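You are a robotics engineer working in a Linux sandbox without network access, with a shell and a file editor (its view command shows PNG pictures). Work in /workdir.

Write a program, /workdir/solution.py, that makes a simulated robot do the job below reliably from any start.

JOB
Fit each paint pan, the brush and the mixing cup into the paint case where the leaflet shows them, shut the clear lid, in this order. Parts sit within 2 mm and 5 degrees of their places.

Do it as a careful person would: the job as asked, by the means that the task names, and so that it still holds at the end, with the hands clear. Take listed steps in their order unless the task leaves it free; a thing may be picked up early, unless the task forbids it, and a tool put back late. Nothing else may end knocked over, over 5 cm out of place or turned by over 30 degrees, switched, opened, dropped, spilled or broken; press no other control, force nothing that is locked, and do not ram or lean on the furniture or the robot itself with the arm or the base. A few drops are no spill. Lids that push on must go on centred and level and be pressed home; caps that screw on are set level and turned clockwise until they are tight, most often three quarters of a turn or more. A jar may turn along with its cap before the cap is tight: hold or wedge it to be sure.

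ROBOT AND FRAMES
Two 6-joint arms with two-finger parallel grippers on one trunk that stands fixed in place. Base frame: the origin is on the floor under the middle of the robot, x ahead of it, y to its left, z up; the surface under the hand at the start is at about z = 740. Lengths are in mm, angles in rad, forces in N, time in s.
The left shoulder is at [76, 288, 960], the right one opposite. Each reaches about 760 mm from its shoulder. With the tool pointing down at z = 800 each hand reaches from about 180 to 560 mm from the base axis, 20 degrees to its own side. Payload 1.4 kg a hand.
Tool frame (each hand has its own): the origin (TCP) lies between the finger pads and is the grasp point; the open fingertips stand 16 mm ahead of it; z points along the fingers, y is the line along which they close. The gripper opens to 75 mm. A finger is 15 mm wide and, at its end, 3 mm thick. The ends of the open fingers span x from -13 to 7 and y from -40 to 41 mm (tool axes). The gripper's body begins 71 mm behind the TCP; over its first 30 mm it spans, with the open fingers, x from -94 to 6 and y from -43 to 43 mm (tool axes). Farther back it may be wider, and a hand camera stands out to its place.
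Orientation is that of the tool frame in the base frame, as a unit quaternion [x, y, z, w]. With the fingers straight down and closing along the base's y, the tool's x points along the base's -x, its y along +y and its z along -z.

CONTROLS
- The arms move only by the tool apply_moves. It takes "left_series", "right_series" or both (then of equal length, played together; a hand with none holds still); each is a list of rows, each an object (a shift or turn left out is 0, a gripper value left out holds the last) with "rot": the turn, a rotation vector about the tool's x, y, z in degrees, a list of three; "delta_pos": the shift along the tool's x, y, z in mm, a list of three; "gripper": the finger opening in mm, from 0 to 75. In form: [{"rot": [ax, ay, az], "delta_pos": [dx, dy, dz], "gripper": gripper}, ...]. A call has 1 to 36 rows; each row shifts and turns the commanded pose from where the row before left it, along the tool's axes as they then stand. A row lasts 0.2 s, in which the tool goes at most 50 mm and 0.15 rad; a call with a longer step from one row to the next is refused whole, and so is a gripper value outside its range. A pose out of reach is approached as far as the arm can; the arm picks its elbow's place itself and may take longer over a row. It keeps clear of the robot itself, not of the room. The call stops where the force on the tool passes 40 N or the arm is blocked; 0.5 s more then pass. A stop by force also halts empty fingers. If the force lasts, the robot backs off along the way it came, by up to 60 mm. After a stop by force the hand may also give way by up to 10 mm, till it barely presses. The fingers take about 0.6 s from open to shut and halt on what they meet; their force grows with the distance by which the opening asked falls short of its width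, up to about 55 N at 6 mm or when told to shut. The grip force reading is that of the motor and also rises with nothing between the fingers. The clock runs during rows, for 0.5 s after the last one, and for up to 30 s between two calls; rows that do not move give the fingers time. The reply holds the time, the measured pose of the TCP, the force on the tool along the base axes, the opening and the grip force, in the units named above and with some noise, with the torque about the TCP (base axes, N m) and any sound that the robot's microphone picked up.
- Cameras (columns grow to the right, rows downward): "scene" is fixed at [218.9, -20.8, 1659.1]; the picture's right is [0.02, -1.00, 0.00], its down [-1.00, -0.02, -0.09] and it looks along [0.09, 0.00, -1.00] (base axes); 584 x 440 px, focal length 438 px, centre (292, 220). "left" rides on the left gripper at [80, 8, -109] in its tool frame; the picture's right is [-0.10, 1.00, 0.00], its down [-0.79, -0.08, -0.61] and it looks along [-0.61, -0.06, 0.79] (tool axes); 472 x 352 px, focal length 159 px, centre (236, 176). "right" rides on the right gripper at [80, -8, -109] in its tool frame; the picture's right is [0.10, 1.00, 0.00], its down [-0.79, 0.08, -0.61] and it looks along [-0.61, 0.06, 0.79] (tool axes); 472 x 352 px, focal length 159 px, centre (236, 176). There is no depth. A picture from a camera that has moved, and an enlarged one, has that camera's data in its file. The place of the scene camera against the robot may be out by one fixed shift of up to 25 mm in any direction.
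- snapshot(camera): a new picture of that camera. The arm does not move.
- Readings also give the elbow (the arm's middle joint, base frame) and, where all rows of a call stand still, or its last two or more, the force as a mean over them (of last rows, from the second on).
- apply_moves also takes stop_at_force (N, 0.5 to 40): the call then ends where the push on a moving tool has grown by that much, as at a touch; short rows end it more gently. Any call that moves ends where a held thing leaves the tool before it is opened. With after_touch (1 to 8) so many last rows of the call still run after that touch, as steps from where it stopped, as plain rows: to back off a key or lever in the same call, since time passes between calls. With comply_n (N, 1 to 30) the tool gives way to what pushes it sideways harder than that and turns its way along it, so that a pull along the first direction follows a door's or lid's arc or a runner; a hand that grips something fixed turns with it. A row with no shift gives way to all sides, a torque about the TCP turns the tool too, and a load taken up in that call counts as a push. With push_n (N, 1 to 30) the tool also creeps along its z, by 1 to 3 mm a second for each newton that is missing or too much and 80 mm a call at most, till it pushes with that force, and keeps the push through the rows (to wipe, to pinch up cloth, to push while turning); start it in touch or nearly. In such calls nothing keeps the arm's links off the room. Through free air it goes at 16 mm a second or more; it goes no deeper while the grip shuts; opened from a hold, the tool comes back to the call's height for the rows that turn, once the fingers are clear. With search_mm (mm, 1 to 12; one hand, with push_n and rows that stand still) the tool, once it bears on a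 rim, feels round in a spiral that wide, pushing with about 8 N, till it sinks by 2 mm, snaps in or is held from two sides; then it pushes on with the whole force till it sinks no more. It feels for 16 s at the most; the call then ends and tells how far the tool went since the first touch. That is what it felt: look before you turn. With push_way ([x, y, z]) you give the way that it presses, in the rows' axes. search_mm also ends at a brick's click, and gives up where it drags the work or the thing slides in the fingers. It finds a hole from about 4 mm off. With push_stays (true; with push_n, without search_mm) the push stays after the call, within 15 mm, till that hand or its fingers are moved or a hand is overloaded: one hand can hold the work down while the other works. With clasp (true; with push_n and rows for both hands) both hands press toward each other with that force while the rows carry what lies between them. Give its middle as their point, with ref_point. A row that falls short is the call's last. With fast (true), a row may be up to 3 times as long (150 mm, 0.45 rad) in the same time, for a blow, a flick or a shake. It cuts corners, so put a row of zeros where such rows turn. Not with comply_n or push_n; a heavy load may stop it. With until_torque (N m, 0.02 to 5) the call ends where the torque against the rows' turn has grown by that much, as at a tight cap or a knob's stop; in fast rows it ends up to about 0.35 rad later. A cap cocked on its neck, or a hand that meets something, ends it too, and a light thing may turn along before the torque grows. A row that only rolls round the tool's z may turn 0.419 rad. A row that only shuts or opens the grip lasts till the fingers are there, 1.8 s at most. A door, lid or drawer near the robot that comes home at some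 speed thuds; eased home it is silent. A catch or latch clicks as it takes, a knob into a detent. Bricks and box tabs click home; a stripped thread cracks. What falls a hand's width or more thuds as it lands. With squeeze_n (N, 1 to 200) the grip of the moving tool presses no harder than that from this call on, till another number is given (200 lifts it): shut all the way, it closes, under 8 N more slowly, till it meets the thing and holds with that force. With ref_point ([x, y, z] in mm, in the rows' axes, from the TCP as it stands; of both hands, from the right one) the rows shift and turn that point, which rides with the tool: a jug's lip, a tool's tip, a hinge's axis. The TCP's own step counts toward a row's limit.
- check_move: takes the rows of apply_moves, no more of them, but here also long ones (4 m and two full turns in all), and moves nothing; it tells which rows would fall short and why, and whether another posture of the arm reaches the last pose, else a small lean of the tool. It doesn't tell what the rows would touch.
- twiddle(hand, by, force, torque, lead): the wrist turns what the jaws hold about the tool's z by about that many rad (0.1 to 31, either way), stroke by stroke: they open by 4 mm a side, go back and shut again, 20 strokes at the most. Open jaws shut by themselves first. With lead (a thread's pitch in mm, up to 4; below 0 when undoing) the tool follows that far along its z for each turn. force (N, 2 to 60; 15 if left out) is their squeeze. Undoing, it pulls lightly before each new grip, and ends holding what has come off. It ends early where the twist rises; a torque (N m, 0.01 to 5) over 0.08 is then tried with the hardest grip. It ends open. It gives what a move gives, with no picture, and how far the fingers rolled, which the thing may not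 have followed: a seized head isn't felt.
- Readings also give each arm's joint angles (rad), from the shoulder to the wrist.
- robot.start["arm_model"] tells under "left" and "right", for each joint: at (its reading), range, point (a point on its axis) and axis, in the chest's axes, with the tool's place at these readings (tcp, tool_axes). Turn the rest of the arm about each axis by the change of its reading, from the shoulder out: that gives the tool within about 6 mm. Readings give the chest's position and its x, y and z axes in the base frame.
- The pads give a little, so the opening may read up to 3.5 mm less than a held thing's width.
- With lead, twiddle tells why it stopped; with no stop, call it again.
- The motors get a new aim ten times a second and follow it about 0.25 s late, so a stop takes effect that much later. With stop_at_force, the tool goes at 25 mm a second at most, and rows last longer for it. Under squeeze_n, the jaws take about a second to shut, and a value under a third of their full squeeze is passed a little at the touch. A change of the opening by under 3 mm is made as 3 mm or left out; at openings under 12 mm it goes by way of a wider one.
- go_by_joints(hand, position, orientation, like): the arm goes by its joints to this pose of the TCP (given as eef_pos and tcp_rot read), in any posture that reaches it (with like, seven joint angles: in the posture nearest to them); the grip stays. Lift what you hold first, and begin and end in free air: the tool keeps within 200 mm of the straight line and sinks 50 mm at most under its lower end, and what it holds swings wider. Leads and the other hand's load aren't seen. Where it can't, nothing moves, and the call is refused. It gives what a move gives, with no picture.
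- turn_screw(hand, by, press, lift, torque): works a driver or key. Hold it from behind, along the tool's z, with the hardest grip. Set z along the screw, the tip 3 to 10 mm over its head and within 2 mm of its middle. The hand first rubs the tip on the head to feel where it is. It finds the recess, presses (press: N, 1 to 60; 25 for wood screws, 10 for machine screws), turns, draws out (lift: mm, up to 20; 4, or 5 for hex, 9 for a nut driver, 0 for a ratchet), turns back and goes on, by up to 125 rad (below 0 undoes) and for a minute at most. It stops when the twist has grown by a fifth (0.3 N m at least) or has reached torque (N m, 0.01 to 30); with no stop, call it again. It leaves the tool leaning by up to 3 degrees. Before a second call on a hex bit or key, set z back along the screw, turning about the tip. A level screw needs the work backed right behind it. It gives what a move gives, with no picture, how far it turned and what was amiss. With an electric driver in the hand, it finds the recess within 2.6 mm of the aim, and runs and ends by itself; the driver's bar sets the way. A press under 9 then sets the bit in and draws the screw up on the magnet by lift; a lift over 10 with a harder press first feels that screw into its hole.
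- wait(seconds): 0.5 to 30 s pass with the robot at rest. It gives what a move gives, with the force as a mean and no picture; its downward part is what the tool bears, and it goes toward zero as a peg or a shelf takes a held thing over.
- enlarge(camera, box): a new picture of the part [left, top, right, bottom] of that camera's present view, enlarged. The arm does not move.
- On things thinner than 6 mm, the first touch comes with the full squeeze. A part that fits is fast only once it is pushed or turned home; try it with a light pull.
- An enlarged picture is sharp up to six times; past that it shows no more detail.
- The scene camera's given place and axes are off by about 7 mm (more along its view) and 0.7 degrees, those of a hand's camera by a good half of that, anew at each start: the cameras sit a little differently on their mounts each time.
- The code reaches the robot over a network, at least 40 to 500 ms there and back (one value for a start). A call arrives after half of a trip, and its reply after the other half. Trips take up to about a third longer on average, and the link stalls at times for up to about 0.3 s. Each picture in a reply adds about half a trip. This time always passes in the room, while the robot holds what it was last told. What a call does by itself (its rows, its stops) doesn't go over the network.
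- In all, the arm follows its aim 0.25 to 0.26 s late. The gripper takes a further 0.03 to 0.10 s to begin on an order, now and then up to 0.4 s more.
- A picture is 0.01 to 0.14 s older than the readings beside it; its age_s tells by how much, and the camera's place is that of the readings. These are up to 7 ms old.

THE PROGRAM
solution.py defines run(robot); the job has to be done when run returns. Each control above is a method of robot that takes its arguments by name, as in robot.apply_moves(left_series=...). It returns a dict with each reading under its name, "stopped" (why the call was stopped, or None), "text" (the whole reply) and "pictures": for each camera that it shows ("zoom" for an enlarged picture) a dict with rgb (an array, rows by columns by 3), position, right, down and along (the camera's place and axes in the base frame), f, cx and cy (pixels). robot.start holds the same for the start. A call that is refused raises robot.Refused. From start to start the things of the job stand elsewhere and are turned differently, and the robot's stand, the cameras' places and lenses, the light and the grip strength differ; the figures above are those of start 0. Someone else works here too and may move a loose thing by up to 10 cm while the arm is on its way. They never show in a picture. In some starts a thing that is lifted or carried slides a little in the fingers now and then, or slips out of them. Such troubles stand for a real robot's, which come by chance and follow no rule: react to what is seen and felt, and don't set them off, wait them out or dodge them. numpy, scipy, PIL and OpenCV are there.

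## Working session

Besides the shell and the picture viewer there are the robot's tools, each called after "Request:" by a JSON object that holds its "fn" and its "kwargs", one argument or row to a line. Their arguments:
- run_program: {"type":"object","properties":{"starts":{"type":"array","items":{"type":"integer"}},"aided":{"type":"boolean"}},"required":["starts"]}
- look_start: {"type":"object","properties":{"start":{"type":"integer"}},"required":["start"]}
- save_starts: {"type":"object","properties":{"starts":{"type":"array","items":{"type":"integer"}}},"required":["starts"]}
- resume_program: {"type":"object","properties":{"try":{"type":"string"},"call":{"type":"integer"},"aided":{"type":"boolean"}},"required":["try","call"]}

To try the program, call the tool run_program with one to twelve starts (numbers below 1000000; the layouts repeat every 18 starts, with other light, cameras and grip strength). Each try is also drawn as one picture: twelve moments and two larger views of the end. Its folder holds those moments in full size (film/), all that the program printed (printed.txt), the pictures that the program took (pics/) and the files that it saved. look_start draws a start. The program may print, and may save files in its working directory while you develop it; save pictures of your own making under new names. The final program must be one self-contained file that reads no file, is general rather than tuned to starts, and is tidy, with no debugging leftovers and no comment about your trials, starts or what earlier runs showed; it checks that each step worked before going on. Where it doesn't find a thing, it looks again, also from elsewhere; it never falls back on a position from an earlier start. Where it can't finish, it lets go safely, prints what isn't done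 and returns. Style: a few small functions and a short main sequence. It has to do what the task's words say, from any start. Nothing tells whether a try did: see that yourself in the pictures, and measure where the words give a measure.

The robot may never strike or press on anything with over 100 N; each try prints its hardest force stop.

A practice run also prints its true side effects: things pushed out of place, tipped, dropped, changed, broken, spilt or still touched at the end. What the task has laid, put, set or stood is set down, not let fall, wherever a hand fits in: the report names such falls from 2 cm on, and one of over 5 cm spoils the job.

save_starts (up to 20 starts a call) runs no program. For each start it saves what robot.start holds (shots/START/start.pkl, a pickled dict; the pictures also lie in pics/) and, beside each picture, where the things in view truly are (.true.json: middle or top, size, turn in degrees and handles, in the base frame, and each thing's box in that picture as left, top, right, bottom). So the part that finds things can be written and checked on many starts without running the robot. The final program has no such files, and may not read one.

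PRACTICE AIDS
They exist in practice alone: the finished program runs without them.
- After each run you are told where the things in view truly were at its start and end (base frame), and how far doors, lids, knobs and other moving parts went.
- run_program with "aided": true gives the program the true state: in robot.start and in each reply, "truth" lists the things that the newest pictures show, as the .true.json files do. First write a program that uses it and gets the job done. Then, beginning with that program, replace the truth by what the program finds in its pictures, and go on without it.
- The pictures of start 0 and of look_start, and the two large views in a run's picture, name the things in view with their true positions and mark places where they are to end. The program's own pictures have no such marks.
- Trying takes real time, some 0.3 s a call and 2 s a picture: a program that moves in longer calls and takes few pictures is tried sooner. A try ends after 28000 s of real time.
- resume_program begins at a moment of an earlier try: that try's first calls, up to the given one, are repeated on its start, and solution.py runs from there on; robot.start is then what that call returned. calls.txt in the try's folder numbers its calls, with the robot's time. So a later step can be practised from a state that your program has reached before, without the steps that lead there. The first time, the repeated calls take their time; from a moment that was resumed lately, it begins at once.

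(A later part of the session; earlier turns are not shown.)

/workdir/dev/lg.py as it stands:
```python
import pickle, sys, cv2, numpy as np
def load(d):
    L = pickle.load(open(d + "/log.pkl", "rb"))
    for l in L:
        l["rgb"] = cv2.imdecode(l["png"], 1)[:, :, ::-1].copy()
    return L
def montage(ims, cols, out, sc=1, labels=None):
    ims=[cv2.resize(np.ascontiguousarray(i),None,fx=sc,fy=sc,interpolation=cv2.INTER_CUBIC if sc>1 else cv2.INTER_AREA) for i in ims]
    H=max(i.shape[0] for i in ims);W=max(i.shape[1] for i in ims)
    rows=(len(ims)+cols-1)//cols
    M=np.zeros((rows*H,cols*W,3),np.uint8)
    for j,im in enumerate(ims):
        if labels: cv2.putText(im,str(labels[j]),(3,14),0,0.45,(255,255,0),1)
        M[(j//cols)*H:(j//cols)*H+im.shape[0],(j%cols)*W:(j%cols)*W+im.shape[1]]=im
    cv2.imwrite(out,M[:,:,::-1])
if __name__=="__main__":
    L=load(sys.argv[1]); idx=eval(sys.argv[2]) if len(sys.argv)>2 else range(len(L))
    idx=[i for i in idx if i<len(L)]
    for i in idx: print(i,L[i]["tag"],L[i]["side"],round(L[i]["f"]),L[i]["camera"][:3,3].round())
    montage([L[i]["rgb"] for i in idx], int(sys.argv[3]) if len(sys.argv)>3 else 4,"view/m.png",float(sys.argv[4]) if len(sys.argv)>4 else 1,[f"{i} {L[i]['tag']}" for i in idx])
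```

```bash
cd /workdir && cat runs/015_start10/printed.txt | cut -c1-200
```

```text
[12s #3]   fingers left True [-6.41  2.17  2.68]
[12s #3]   cal left True [ 6.63 -1.7   2.7   0.06 -2.57 -0.02]
[48s #8]   fingers right True [-0.77 -1.34  2.66]
[48s #8]   cal right True [  1.78 -10.78  -4.46  -1.25   0.11   0.39]
[60s #9]   cal right True [-0.3  -1.2  -2.86 -0.21  1.02  0.2 ]
[82s #12] leaflet [158.1  -2.5 -17.1] yaw -3.6 tilt [0.5 0.2] red orange yellow green blue purple brown black
[82s #12] MOVE red left w36 o52 lean 0 tip 8.0 [-95. -53. -16.] -> [20. 98. -6.]
[104s #14]   cal left False [0. 0. 0. 0. 0. 0.]
[104s #14]    pick red [-96.6 -52.2 -16.2] yaw 2.6 tilt [0.8 0.1] | guess [-95.4 -53.1 -16. ] sh 1.00 op 51.0 true [-95. -53. -16.] yaw -177.0 tilt 0.0
[108s #14]        lower want [-96.6 -52.2   7.8] got [-97.5 -51.    7.1] F [-0.2, 1.1, 1.7]
[125s #16]    sight_held red [17.7 93.6 17.7] yaw -91.1 tilt [-5.1  9.1] | guess [17.6 94.6 14.4] sh 0.96 op 35.6 true [17. 95. 14.] yaw 89.0 tilt 11.0
[128s #16]        lower want [22.8 95.3  1.6] got [21.2 96.7  0.5] yaw -90.4 tilt [-6.5  9.8] F [0.3, 1.1, 2.6]
[130s #16]        follow want [ 12.4 103.    2.7] got [ 17.  100.7   4.7] yaw -91.3 tilt [-7.4 10.4] F [6.0, -3.7, -1.6]
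[136s #16]        follow want [ 13.7 107.2  -4.8] got [ 18.8 101.4  -0.1] yaw -89.7 tilt [-1.4  1.3] F [-8.8, 3.2, 2.6]
[138s #16]        follow want [20. 98. -8.] got [19.5 99.1 -4.4] yaw -89.9 tilt [-0.1 -0.2] F [-9.1, 4.6, 2.9]
[138s #18]    sight_held red [20.2 98.8 -3.3] yaw -89.8 tilt [-0.1 -0.4] | guess [20.2 98.8 -3.4] sh 1.00 op 35.6 true [20. 98. -4.] yaw 90.0 tilt 1.0
[142s #20]    check_seat red [20.4 98.4 -6.7] yaw -89.9 tilt [-0.4 -1.2] | guess [20.  98.  -6.5] sh 1.00 op 44.5 true [20. 99. -7.] yaw 90.0 tilt 0.0
[142s #20] MOVE orange left w36 o48 lean 0 tip 8.0 [ 17. 289. -16.] -> [20. 70. -6.]
[154s #21]   cal left False [ 0. -0. -0.  0.  0.  0.]
[154s #22]   cal left False [ 0. -0. -0.  0.  0.  0.]
[154s #22]    pick orange [ 16.5 288.5 -17. ] yaw 31.7 tilt [ 1.  -0.2] | guess [ 17.1 288.7 -16. ] sh 1.00 op 48.4 true [ 18. 286. -16.] yaw -148.0 tilt 0.0
[158s #22]        lower want [ 16.5 288.5   7. ] got [ 17.2 289.2   8.4] F [-0.1, 0.8, 2.3]
[174s #24]    sight_held orange [24.2 67.7 18.3] yaw -90.9 tilt [-7.1  8.4] | guess [23.3 66.6 18.9] sh 0.96 op 35.4 true [23. 68. 13.] yaw 89.0 tilt 12.0
[177s #24]        lower want [22.8 67.3  1.6] got [23.8 68.3  0.9] yaw -90.1 tilt [-6.7  9.7] F [1.3, 0.5, 2.4]
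[180s #24]        follow want [11.8 75.2  1.5] got [19.3 71.3  2.2] yaw -91.3 tilt [-7.9 10.6] F [8.3, -4.7, -2.1]
[185s #24]        follow want [13.9 79.1 -3.9] got [21.7 72.7  0.9] yaw -89.9 tilt [-1.6  1. ] F [-9.8, 4.6, 2.3]
[187s #24]        follow want [20. 70. -8.] got [22.3 71.3  0.8] yaw -89.7 tilt [-0.5 -0.5] F [-10.1, 6.1, 4.1]
[187s #26]    sight_held orange [22.6 71.6  1.1] yaw -89.5 tilt [-0.3 -0.6] | guess [22.7 71.7  1.1] sh 1.00 op 35.4 true [22. 70.  0.] yaw 91.0 tilt 1.0
[190s #26]        follow want [22.5 71.6 21. ] got [22.6 71.5 18.8] yaw -89.4 tilt [-0.2 -0.8] F [-0.1, 0.2, -3.4]
[193s #28]    sight_held orange [21.3 65.1 18.3] yaw -90.9 tilt [-6.5  9.8] | guess [20.9 65.1 18.3] sh 0.94 op 35.4 true [19. 65. 13.] yaw 89.0 tilt 13.0
[196s #28]        lower want [22.8 67.3  1.6] got [22.3 67.9  1.2] yaw -90.3 tilt [-6.5  9.4] F [-0.1, 0.7, 3.4]
[198s #28]        follow want [11.8 75.3  1.5] got [19.9 70.8  2.5] yaw -91.4 tilt [-8.2 10.7] F [8.0, -3.8, -2.2]
[204s #28]        follow want [13.7 79.1 -4. ] got [19.5 71.7 -3.6] yaw -89.9 tilt [-0.8  1.5] F [-8.7, 4.4, 0.7]
[206s #28]        follow want [20. 70. -8.] got [20.7 70.5 -5.7] yaw -90.0 tilt [-0.4  0.1] F [-10.2, 5.8, 2.3]
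[206s #30]    sight_held orange [20.4 70.5 -5.7] yaw -90.1 tilt [ 0.1 -0.1] | guess [20.8 70.6 -5.6] sh 1.00 op 35.4 true [21. 70. -7.] yaw 90.0 tilt 2.0
[210s #32]    check_seat orange [20.4 70.3 -6.6] yaw -90.0 tilt [-0.2 -1. ] | guess [20.  70.  -6.5] sh 1.00 op 44.4 true [21. 70. -7.] yaw 90.0 tilt 0.0
[210s #32] MOVE yellow left w36 o52 lean 12 tip 9.5 [-156. -153.  -16.] -> [20. 42. -6.]
[225s #34]   cal left False [ 0.  0. -0.  0.  0.  0.]
[225s #34]    pick yellow [-156.9 -154.4  -14.2] yaw -4.8 tilt [1.3 0.3] | guess [-155.5 -153.5  -16. ] sh 1.00 op 52.4 true [-154. -154.  -16.] yaw -5.0 tilt 0.0
[229s #34]        lower want [-160.3 -154.1   10.9] got [-158.8 -155.5   10.7] F [0.2, 0.3, 3.6]
[247s #36]    sight_held yellow [21.7 40.4 13.8] yaw -90.7 tilt [-7.1 10.2] | guess [20.3 38.  17.9] sh 0.95 op 35.1 true [21. 40.  8.] yaw -91.0 tilt 13.0
[251s #36]        lower want [22.8 39.3  1.6] got [20.9 39.3  0.8] yaw -90.4 tilt [-6.4  9.5] F [0.0, 0.6, 3.3]
[253s #36]        follow want [11.6 47.4  1.2] got [19.  43.6  3.8] yaw -91.3 tilt [-8.  10.4] F [9.0, -3.9, -3.0]
[259s #36]        follow want [14.2 50.8 -3.5] got [21.4 44.6  1.1] yaw -90.0 tilt [-1.5  1.5] F [-8.2, 3.6, 2.3]
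[260s #36]        follow want [20. 42. -8.] got [24.5 42.   1.1] yaw -89.7 tilt [-0.7 -0.1] F [-9.7, 5.7, 2.2]
[260s #38]    sight_held yellow [25.  42.4  1.3] yaw -89.8 tilt [-0.4 -0.2] | guess [25.1 42.7  1.6] sh 0.97 op 35.1 true [25. 41.  0.] yaw -90.0 tilt 2.0
[263s #38]        follow want [24.8 42.5 20.8] got [25.6 42.5 20.2] yaw -89.8 tilt [-0.4 -0.2] F [1.2, 1.2, -3.7]
[266s #40]    sight_held yellow [20.8 37.1 17.9] yaw -91.1 tilt [-6.2 10.2] | guess [20.8 37.  17.9] sh 0.93 op 35.1 true [21. 37. 13.] yaw -91.0 tilt 13.0
[270s #40]        lower want [22.8 39.3  1.6] got [22.1 39.1  1.3] yaw -90.7 tilt [-6.6 10.2] F [1.7, 0.5, 2.2]
[272s #40]        follow want [11.6 47.4  1.2] got [18.6 44.4  4.3] yaw -91.4 tilt [-8.  10.5] F [6.8, -4.7, -2.9]
[278s #40]        follow want [14.3 50.9 -3.4] got [22.1 44.8  0.9] yaw -89.8 tilt [-1.6  1.1] F [-8.7, 3.9, 1.3]
[279s #40]        follow want [20. 42. -8.] got [23.9 42.8  0.8] yaw -89.6 tilt [-0.8 -0.3] F [-10.1, 5.3, 2.9]
[279s #42]    sight_held yellow [24.4 43.4  1.2] yaw -89.7 tilt [-0.5 -0.6] | guess [24.5 43.4  1.2] sh 0.96 op 35.1 true [25. 42.  0.] yaw -90.0 tilt 1.0
[282s #42]        follow want [24.3 43.4 20.7] got [25.3 43.8 20.4] yaw -89.7 tilt [-0.5 -0.7] F [-0.5, 0.2, -3.5]
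[285s #44]    sight_held yellow [22.2 38.1 19.3] yaw -90.7 tilt [-6.8 10.1] | guess [22.  38.  19.2] sh 0.97 op 35.1 true [22. 38. 14.] yaw -91.0 tilt 13.0
[288s #44]        lower want [22.8 39.3  1.6] got [21.8 39.1  0.8] yaw -90.6 tilt [-6.6  9.8] F [0.5, 0.8, 3.9]
[291s #44]        follow want [11.5 47.3  1.1] got [15.9 44.   5.1] yaw -91.2 tilt [-7.6 10.3] F [7.7, -3.8, -1.8]
[296s #44]        follow want [14.4 51.  -3.4] got [20.8 44.5  1.1] yaw -89.9 tilt [-1.5  1.4] F [-8.9, 4.4, 0.9]
[298s #44]        follow want [20. 42. -8.] got [21.  43.3  0.2] yaw -89.6 tilt [-0.1 -0.2] F [-10.9, 5.4, 4.5]
[298s #46]    sight_held yellow [20.9 43.6  0.5] yaw -89.5 tilt [ 0.1 -0.5] | guess [21.  43.7  0.6] sh 0.97 op 35.1 true [21. 42. -1.] yaw -90.0 tilt 1.0
[300s #46]        follow want [20.7 43.7 20. ] got [22.3 43.1 20.6] yaw -89.6 tilt [-0.1 -0.7] F [0.4, 0.8, -3.4]
[304s #48]    sight_held yellow [21.9 35.7 19.8] yaw -91.2 tilt [-6.6 11. ] | guess [22.1 36.5 20. ] sh 0.98 op 35.1 true [23. 36. 15.] yaw -91.0 tilt 13.0
[307s #48]        lower want [22.8 39.3  1.6] got [22.5 39.4  0.6] yaw -90.4 tilt [-6.5  9.6] F [1.0, 0.7, 2.7]
[309s #48]        follow want [11.5 47.2  1.1] got [13.6 44.8  4.1] yaw -91.0 tilt [-7.2 10.3] F [7.6, -3.6, -2.0]
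[315s #48]        follow want [14.4 51.  -3.4] got [19.3 47.   1. ] yaw -89.9 tilt [-1.   0.9] F [-8.9, 5.2, 0.5]
[317s #48]        follow want [20. 42. -8.] got [23.  43.4  0.5] yaw -89.6 tilt [-0.6 -0.1] F [-10.7, 5.8, 3.2]
[317s #50]    sight_held yellow [23.7 44.2  0.6] yaw -90.0 tilt [ 0.3 -1.2] | guess [23.6 43.8  0.7] sh 1.00 op 35.1 true [24. 43.  0.] yaw -90.0 tilt 0.0
[319s #50]        follow want [23.5 44.3 20.1] got [25.4 44.1 22.8] yaw -89.9 tilt [ 0.1 -1.2] F [-0.8, 0.1, -4.2]
[323s #52]    sight_held yellow [21.4 35.5 21.1] yaw -89.9 tilt [-7.2 11.3] | guess [21.2 36.  21. ] sh 0.95 op 35.1 true [21. 37. 16.] yaw -90.0 tilt 13.0
[326s #52]        lower want [22.8 39.3  1.6] got [21.4 40.1  1.8] yaw -90.6 tilt [-6.7  9.6] F [1.0, 0.3, 2.6]
[328s #52]        follow want [11.5 47.2  1.1] got [12.3 45.3  4.1] yaw -91.1 tilt [-7.  10.3] F [7.8, -4.9, -1.8]
[334s #52]        follow want [14.4 51.  -3.4] got [18.6 46.7  0.7] yaw -90.2 tilt [-0.9  1.1] F [-10.1, 5.1, 1.0]
[336s #52]        follow want [20. 42. -8.] got [22.  44.1  0. ] yaw -90.0 tilt [-0.5 -0.1] F [-10.2, 6.0, 3.2]
[336s #54]    sight_held yellow [22.1 44.9  0.5] yaw -90.2 tilt [ 0.  -1.5] | guess [22.2 44.4  0.4] sh 0.99 op 35.1 true [22. 44.  0.] yaw -90.0 tilt 0.0
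[338s #54]        follow want [21.9 45.  20. ] got [23.5 43.2 22.7] yaw -90.3 tilt [-0.3 -1.4] F [0.1, 0.5, -4.0]
[362s #55] TROUBLE the yellow part would not go in
[362s #55] MOVE yellow left w36 o52 lean 0 tip 8.0 [-156. -151.  -14.] -> [20. 42. -6.]
[367s #57]   cal left False [ 0.  0. -0.  0.  0.  0.]
[367s #57]    pick yellow [-155.2 -151.1  -13.7] yaw -5.4 tilt [1.2 0.3] | guess [-156.1 -151.2  -14.1] sh 1.00 op 52.1 true [-153. -151.  -16.] yaw -5.0 tilt 0.0
[371s #57]        lower want [-155.2 -151.1   10.3] got [-154.8 -152.6    7.9] F [0.7, -0.1, 3.0]
[389s #59]    sight_held yellow [18.8 38.9 21.8] yaw -90.7 tilt [-6.  9.] | guess [18.5 38.  17.8] sh 0.93 op 35.6 true [18. 39. 18.] yaw -91.0 tilt 12.0
[392s #59]        lower want [22.7 39.3  1.6] got [21.1 38.5  1.2] yaw -90.7 tilt [-6.7  9.8] F [0.4, 0.6, 2.1]
[394s #59]        follow want [11.5 47.2  1.1] got [18.3 43.2  4.3] yaw -91.3 tilt [-8.  10.7] F [7.9, -4.6, -1.5]
[400s #59]        follow want [14.6 50.9 -3.2] got [20.2 44.7  1. ] yaw -89.9 tilt [-1.3  1.4] F [-8.9, 4.6, 2.0]
[402s #59]        follow want [20. 42. -8.] got [20.2 42.2 -2.3] yaw -90.0 tilt [-0.1 -0.1] F [-11.1, 6.7, 2.8]
[402s #61]    sight_held yellow [20.2 43.2 -2. ] yaw -89.9 tilt [ 0.1 -0.5] | guess [20.2 42.7 -2.5] sh 1.00 op 35.6 true [21. 42. -3.] yaw -90.0 tilt 1.0
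[405s #61]        follow want [20.  43.3 17.5] got [19.7 44.1 16. ] yaw -89.9 tilt [ 0.3 -0.6] F [-0.2, 1.0, -3.3]
[408s #63]    sight_held yellow [19.4 37.6 18.3] yaw -90.9 tilt [-6.7  9.9] | guess [19.6 37.5 18.4] sh 0.94 op 35.6 true [19. 38. 14.] yaw -91.0 tilt 13.0
[412s #63]        lower want [22.7 39.3  1.6] got [22.8 39.7  1.1] yaw -90.4 tilt [-6.9  9.9] F [1.4, -0.1, 3.2]
[414s #63]        follow want [11.4 47.2  1.1] got [16.2 44.2  4.4] yaw -91.2 tilt [-7.4 10.5] F [6.8, -4.3, -1.5]
[420s #63]        follow want [14.6 51.  -3.2] got [19.2 44.9  1.1] yaw -89.8 tilt [-1.2  1.2] F [-9.1, 5.9, 1.1]
[422s #63]        follow want [20. 42. -8.] got [19.9 42.7 -2. ] yaw -89.9 tilt [-0.3  0. ] F [-10.1, 6.9, 1.5]
[422s #65]    sight_held yellow [20.2 42.9 -1.9] yaw -90.0 tilt [ 0.2 -0.1] | guess [20.  42.9 -2.1] sh 1.00 op 35.6 true [21. 42. -3.] yaw -90.0 tilt 2.0
[424s #65]        follow want [20.  43.  17.5] got [19.7 43.3 16.5] yaw -90.0 tilt [ 0.5 -0.2] F [-0.1, 1.6, -3.4]
[428s #67]    sight_held yellow [20.6 37.6 20.4] yaw -90.0 tilt [-7. 10.] | guess [20.3 37.8 20.4] sh 0.94 op 35.6 true [19. 38. 15.] yaw -90.0 tilt 13.0
[431s #67]        lower want [22.7 39.3  1.6] got [23.8 39.6  3. ] yaw -90.6 tilt [-6.7  9.9] F [0.8, 0.2, 2.8]
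[433s #67]        follow want [11.4 47.2  1.1] got [19.6 42.6  3.4] yaw -91.5 tilt [-7.9 10.8] F [7.8, -4.4, -2.0]
[439s #67]        follow want [14.6 51.  -3.2] got [18.9 43.8 -1.3] yaw -90.1 tilt [-1.1  1.7] F [-8.8, 5.9, 1.1]
[441s #67]        follow want [20. 42. -8.] got [19.9 42.8 -2.1] yaw -90.0 tilt [-0.1 -0.1] F [-10.7, 6.6, 2.8]
[441s #69]    sight_held yellow [19.8 43.3 -2. ] yaw -90.0 tilt [ 0.  -0.1] | guess [20.  43.1 -2.1] sh 1.00 op 35.6 true [20. 42. -3.] yaw -90.0 tilt 1.0
[445s #71]    check_seat yellow [20.  42.6 -6.5] yaw -90.7 tilt [ 0.3 -1.1] | guess [20.  42.  -6.5] sh 1.00 op 44.5 true [20. 42. -7.] yaw -90.0 tilt 0.0
[445s #71] MOVE green left w36 o52 lean 0 tip 8.0 [-183.  262.  -16.] -> [20. 14. -6.]
[457s #72]   cal left False [ 0. -0. -0.  0.  0.  0.]
[457s #73]   cal left False [ 0. -0. -0.  0.  0.  0.]
[457s #73]    pick green [-184.4  264.6  -16.4] yaw -26.7 tilt [ 0.9 -0.7] | guess [-182.9  262.4  -16. ] sh 1.00 op 52.5 true [-182.  261.  -16.] yaw -27.0 tilt 0.0
[461s #73]        lower want [-184.4  264.6    7.6] got [-186.9  262.8    5.7] F [0.1, 0.0, 2.9]
[474s #75]    sight_held green [24.7 13.7 22.6] yaw -90.9 tilt [-7.4  8.7] | guess [24.4 14.3 19.4] sh 0.94 op 35.4 true [25. 14. 18.] yaw -91.0 tilt 12.0
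[477s #75]        lower want [22.7 11.3  1.6] got [26.  12.1  3.7] yaw -90.8 tilt [-7.1  9.8] F [1.1, 0.7, 3.0]
[479s #75]        follow want [11.2 19.2  0.8] got [18.7 14.9  1.6] yaw -91.0 tilt [-7.8 10.7] F [9.2, -6.7, -2.4]
[486s #75]        follow want [14.7 23.  -3.1] got [20.9 15.8  0.9] yaw -89.9 tilt [-1.4  1.5] F [-11.1, 7.0, 1.9]
[488s #75]        follow want [20. 14. -8.] got [22.1 14.9  0.6] yaw -89.9 tilt [-0.5 -0.1] F [-11.9, 7.3, 3.8]
[488s #77]    sight_held green [22.2 15.2  0.5] yaw -89.7 tilt [-0.4 -0.6] | guess [22.  15.1  0.4] sh 1.00 op 35.4 true [23. 14.  0.] yaw -90.0 tilt 1.0
[490s #77]        follow want [21.9 15.3 19.6] got [21.4 16.1 15.6] yaw -89.7 tilt [-0.  -0.8] F [1.6, -0.9, -3.3]
[495s #79]    sight_held green [21.2  9.4 16.4] yaw -90.0 tilt [-6.6  9.5] | guess [21.1  9.6 16.4] sh 0.98 op 35.4 true [21. 10. 12.] yaw -90.0 tilt 13.0
[498s #79]        lower want [22.7 11.3  1.6] got [23.5 10.7  1.4] yaw -90.7 tilt [-6.8  9.9] F [-0.2, 0.9, 2.7]
[500s #79]        follow want [11.2 19.2  0.8] got [19.6 14.8  2.4] yaw -91.4 tilt [-8.1 10.5] F [8.7, -5.4, -1.5]
[507s #79]        follow want [14.7 23.  -3.1] got [22.1 16.1  1. ] yaw -90.0 tilt [-1.7  1.7] F [-9.8, 6.0, 1.7]
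[509s #79]        follow want [20. 14. -8.] got [23.5 14.3  0.8] yaw -90.0 tilt [-0.7  0.1] F [-11.2, 7.2, 2.6]
[509s #81]    sight_held green [23.2 14.9  0.5] yaw -89.8 tilt [-0.5 -0. ] | guess [23.3 14.7  0.6] sh 1.00 op 35.4 true [24. 14.  0.] yaw -90.0 tilt 1.0
[512s #81]        follow want [22.9 15.  19.7] got [23.  14.8 15.9] yaw -89.8 tilt [-0.4 -0.3] F [0.1, -0.2, -3.5]
[516s #83]    sight_held green [20.8 10.6 17.3] yaw -90.1 tilt [-6.7  9.6] | guess [20.7 10.2 17. ] sh 0.94 op 35.4 true [20. 10. 13.] yaw -90.0 tilt 13.0
[519s #83]        lower want [22.7 11.3  1.6] got [22.5 10.5  1.8] yaw -90.8 tilt [-6.5  9.8] F [1.4, -0.1, 3.6]
[522s #83]        follow want [11.2 19.3  0.8] got [19.1 14.6  2.3] yaw -91.4 tilt [-8.  10.8] F [8.0, -5.7, -2.3]
[528s #83]        follow want [14.6 23.  -3.1] got [21.8 16.6  1.3] yaw -90.1 tilt [-1.3  1.6] F [-10.5, 7.0, 1.6]
[530s #83]        follow want [20. 14. -8.] got [23.1 15.3  1. ] yaw -90.0 tilt [-0.9 -0. ] F [-11.3, 7.2, 3.7]
[530s #85]    sight_held green [22.9 15.5  0.8] yaw -89.9 tilt [-0.6 -0.2] | guess [23.1 15.7  0.9] sh 1.00 op 35.4 true [23. 15.  0.] yaw -90.0 tilt 1.0
[533s #85]        follow want [22.6 15.7 19.9] got [22.7 16.3 17.6] yaw -89.9 tilt [-0.3 -0.4] F [0.9, 0.6, -3.7]
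[537s #87]    sight_held green [20.6  9.3 17.1] yaw -90.7 tilt [-6.3 10. ] | guess [20.6  9.4 17.1] sh 0.94 op 35.4 true [20. 10. 12.] yaw -91.0 tilt 13.0
[540s #87]        lower want [22.7 11.3  1.6] got [22.8 11.3  1.3] yaw -90.9 tilt [-6.6 10. ] F [0.6, 0.3, 2.1]
[542s #87]        follow want [11.2 19.3  0.8] got [19.3 15.6  3.4] yaw -91.4 tilt [-8.2 10.4] F [9.4, -5.3, -1.5]
[549s #87]        follow want [14.6 23.  -3.1] got [21.8 16.2  1. ] yaw -90.3 tilt [-1.8  1.6] F [-9.8, 6.8, 1.8]
[551s #87]        follow want [20. 14. -8.] got [22.5 14.5  0.7] yaw -90.1 tilt [-0.8 -0.2] F [-11.9, 7.6, 3.7]
[551s #89]    sight_held green [22.6 14.9  0.5] yaw -89.9 tilt [-0.6 -0.3] | guess [22.6 14.9  0.7] sh 1.00 op 35.4 true [23. 14.  0.] yaw -90.0 tilt 1.0
[554s #89]        follow want [22.3 15.1 19.7] got [22.6 14.9 17. ] yaw -90.0 tilt [-0.5 -0.4] F [0.0, 1.1, -4.4]
[558s #91]    sight_held green [20.8 10.  18.6] yaw -90.4 tilt [-6.7  9.9] | guess [20.6 10.  18.6] sh 0.96 op 35.4 true [20. 10. 14.] yaw -91.0 tilt 13.0
[562s #91]        lower want [22.7 11.3  1.6] got [23.3 10.8  1.6] yaw -90.8 tilt [-6.6  9.9] F [0.5, 0.1, 2.6]
[564s #91]        follow want [11.2 19.3  0.8] got [19.6 15.6  2.2] yaw -91.4 tilt [-8.1 10.6] F [8.5, -6.4, -3.0]
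[570s #91]        follow want [14.6 23.  -3.1] got [20.9 15.8  1.1] yaw -90.2 tilt [-1.7  1.6] F [-8.7, 5.3, 1.7]
[573s #91]        follow want [20. 14. -8.] got [20.5 14.1 -3. ] yaw -90.1 tilt [ 0.  -0.2] F [-11.7, 8.1, 2.7]
[573s #93]    sight_held green [20.3 14.4 -3.3] yaw -89.9 tilt [ 0.1 -0.3] | guess [20.4 14.3 -3.2] sh 1.00 op 35.4 true [20. 13. -4.] yaw -90.0 tilt 1.0
[576s #95]    check_seat green [20.1 14.4 -6.8] yaw -90.4 tilt [ 0.4 -1.1] | guess [20.  14.  -6.5] sh 1.00 op 44.4 true [20. 14. -7.] yaw -90.0 tilt 0.0
[576s #95] MOVE cup right w32 o48 lean 36 tip 12.1 [ 103. -146.  -16.] -> [-23. -86.  -6.]
[595s #97]   cal right False [ 0.  0. -0.  0.  0.  0.]
[595s #97]    pick cup [  99.8 -144.3  -17.2] yaw 77.9 tilt [-0.1  0.7] | guess [ 102.8 -146.3  -16. ] sh 1.00 op 48.0 true [ 100. -147.  -16.] yaw -67.0 tilt 0.0
[599s #97]        lower want [  97.8 -153.5    7.8] got [  96.5 -156.     5.9] F [-2.2, -1.9, 2.5]
[604s #97]   route 2 [array([  52., -169.,   44.]), array([-28., -94.,  44.])] 0.4s
[612s #99]    sight_held cup [-20.9 -86.8  23.4] yaw 60.6 tilt [-7.   0.2] | guess [-21.5 -90.1  20.6] sh 0.91 op 31.1 true [-23. -89.  21.] yaw -85.0 tilt 7.0
[616s #99]        lower want [-20.1 -86.   -0.4] got [-19.3 -85.7   0.3] yaw 59.9 tilt [-7.7 -0.2] F [1.2, -0.8, 4.1]
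[618s #99]        follow want [-30.7 -86.4  -1.9] got [-24.9 -85.1   1.6] yaw 59.8 tilt [-8.2 -0.3] F [6.4, 3.2, -2.7]
[622s #99]        follow want [-28.8 -85.1  -2. ] got [-22.9 -84.2   0.6] yaw 59.6 tilt [-2.  -0.2] F [-5.8, -2.9, 3.2]
[623s #99]        follow want [-23. -86.  -8.] got [-21.9 -85.5  -5.3] yaw 60.1 tilt [-0.5 -0.5] F [-7.4, -4.4, 4.8]
[623s #101]    sight_held cup [-25.2 -88.2  -4.4] yaw 60.4 tilt [-0.6 -1.9] | guess [-22.8 -84.4  -5.6] sh 0.82 op 31.1 true [-24. -85.  -6.] yaw -85.0 tilt 2.0
[626s #101]        follow want [-25.6 -88.5  14.5] got [-27.1 -89.5  11.2] yaw 60.5 tilt [-0.4 -1.6] F [-0.3, 1.2, -4.7]
[628s #103]    sight_held cup [-17.3 -84.2  16.9] yaw 59.9 tilt [-7.6  0.4] | guess [-20.1 -88.7  18.2] sh 0.93 op 31.1 true [-20. -85.  15.] yaw -86.0 tilt 7.0
[631s #103]        lower want [-20.1 -86.   -0.4] got [-20.6 -84.9  -1.3] yaw 60.0 tilt [-7.6  0.1] F [-0.8, -1.2, 3.9]
[633s #103]        follow want [-30.6 -86.3  -1.7] got [-23.9 -85.1   1.1] yaw 60.0 tilt [-8.3 -0.3] F [6.7, 2.7, -3.4]
[637s #103]        follow want [-30.2 -83.7  -2.3] got [-23.3 -82.7  -0.7] yaw 60.0 tilt [-2.1 -0.2] F [-6.1, -2.8, 2.3]
[639s #103]        follow want [-23. -86.  -8.] got [-22.7 -83.8  -6. ] yaw 60.1 tilt [-0.6 -0.3] F [-7.8, -3.5, 3.5]
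[639s #105]    sight_held cup [-25.1 -88.1  -4.6] yaw 60.2 tilt [-0.8 -2.1] | guess [-22.6 -83.9  -6. ] sh 0.82 op 31.1 true [-24. -85.  -6.] yaw -85.0 tilt 1.0
[641s #105]        follow want [-25.6 -88.4  14.1] got [-26.4 -89.4  11.4] yaw 60.2 tilt [-0.7 -1.9] F [0.1, 0.1, -3.9]
[643s #107]    sight_held cup [-21.2 -91.1  19.8] yaw 59.3 tilt [-6.3  4.4] | guess [-20.  -89.5  18.5] sh 0.84 op 31.1 true [-20. -86.  15.] yaw -86.0 tilt 7.0
[647s #107]        lower want [-20.1 -86.   -0.4] got [-20.  -86.9   1.1] yaw 60.1 tilt [-7.7  0.2] F [-1.1, -2.1, 5.9]
[649s #107]        follow want [-30.6 -86.3  -1.6] got [-25.1 -87.7   1.1] yaw 59.7 tilt [-8.6  0.2] F [6.0, 2.0, -3.7]
[653s #107]        follow want [-30.3 -83.5  -2.4] got [-23.8 -85.6   0.7] yaw 59.7 tilt [-1.8 -0.1] F [-6.6, -4.4, 5.5]
[654s #107]        follow want [-23. -86.  -8.] got [-21.7 -85.3  -2.1] yaw 60.2 tilt [-0.7 -0.4] F [-8.3, -5.0, 6.7]
[654s #109]    sight_held cup [-20.3 -82.6  -1.3] yaw 60.1 tilt [ -5.2 -10.5] | guess [-22.5 -85.2  -2.2] sh 0.69 op 31.4 true [-21. -83.  -4.] yaw -87.0 tilt 8.0
[657s #109]        follow want [-20.8 -82.9  17.4] got [-20.1 -82.7  17.1] yaw 60.2 tilt [ -5.5 -10.8] F [0.7, 1.3, -5.5]
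[660s #111]    sight_held cup None | guess [-21.2 -89.5  17.6] sh 0.91 op 31.2 true [-22. -88.  15.] yaw -88.0 tilt 7.0
[663s #111]   route 2 [array([  43., -155.,   45.]), array([ 101., -155.,   45.])] 0.5s
[679s #112] TROUBLE the cup part does not show in the hand
[679s #112] MOVE cup right w32 o48 lean 36 tip 10.1 [ 101. -146.  -13.] -> [-23. -86.  -6.]
[682s #114]   cal right False [-0.  0. -0.  0.  0.  0.]
[682s #114]    pick cup [ 101.9 -144.1  -16.6] yaw 78.0 tilt [0.1 0.7] | guess [ 101.1 -146.   -13.1] sh 1.00 op 48.2 true [ 101. -147.  -16.] yaw -69.0 tilt 0.0
[686s #114]        lower want [ 100.  -153.3    6.5] got [  98.5 -154.6    4.1] F [-0.1, -0.4, 3.0]
[691s #114]   route 3 [array([  89., -164.,   42.]), array([   0., -142.,   42.]), array([-28., -94.,  42.])] 0.4s
[702s #116]    sight_held cup None | guess [-18.7 -85.4  21.6] sh 0.90 op 31.1 true [-21. -85.  22.] yaw -87.0 tilt 8.0
[706s #116]   route 3 [array([  32., -155.,   56.]), array([  82., -165.,   56.]), array([  99., -155.,   43.])] 0.6s
[724s #117] TROUBLE the cup part does not show in the hand
Done: all parts are in their places and the lid is shut.
[730s #117] end
```

```bash
cd /workdir && python dev/lg.py runs/015_start2 "[0,2,4,6,8,10]" 3 1.2
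```

```text
0 run/survey/learn_arm left 554 [-238.  206.  339.]
2 run/survey/learn_arm left 554 [-53.  35. 280.]
4 run/survey/learn_arm left 554 [-12.  59. 242.]
6 run/survey/learn_arm left 554 [-93.   2. 149.]
8 run/survey/learn_arm left 554 [ -1.   7. 268.]
10 run/survey/learn_arm left 554 [-63.  66. 203.]
```

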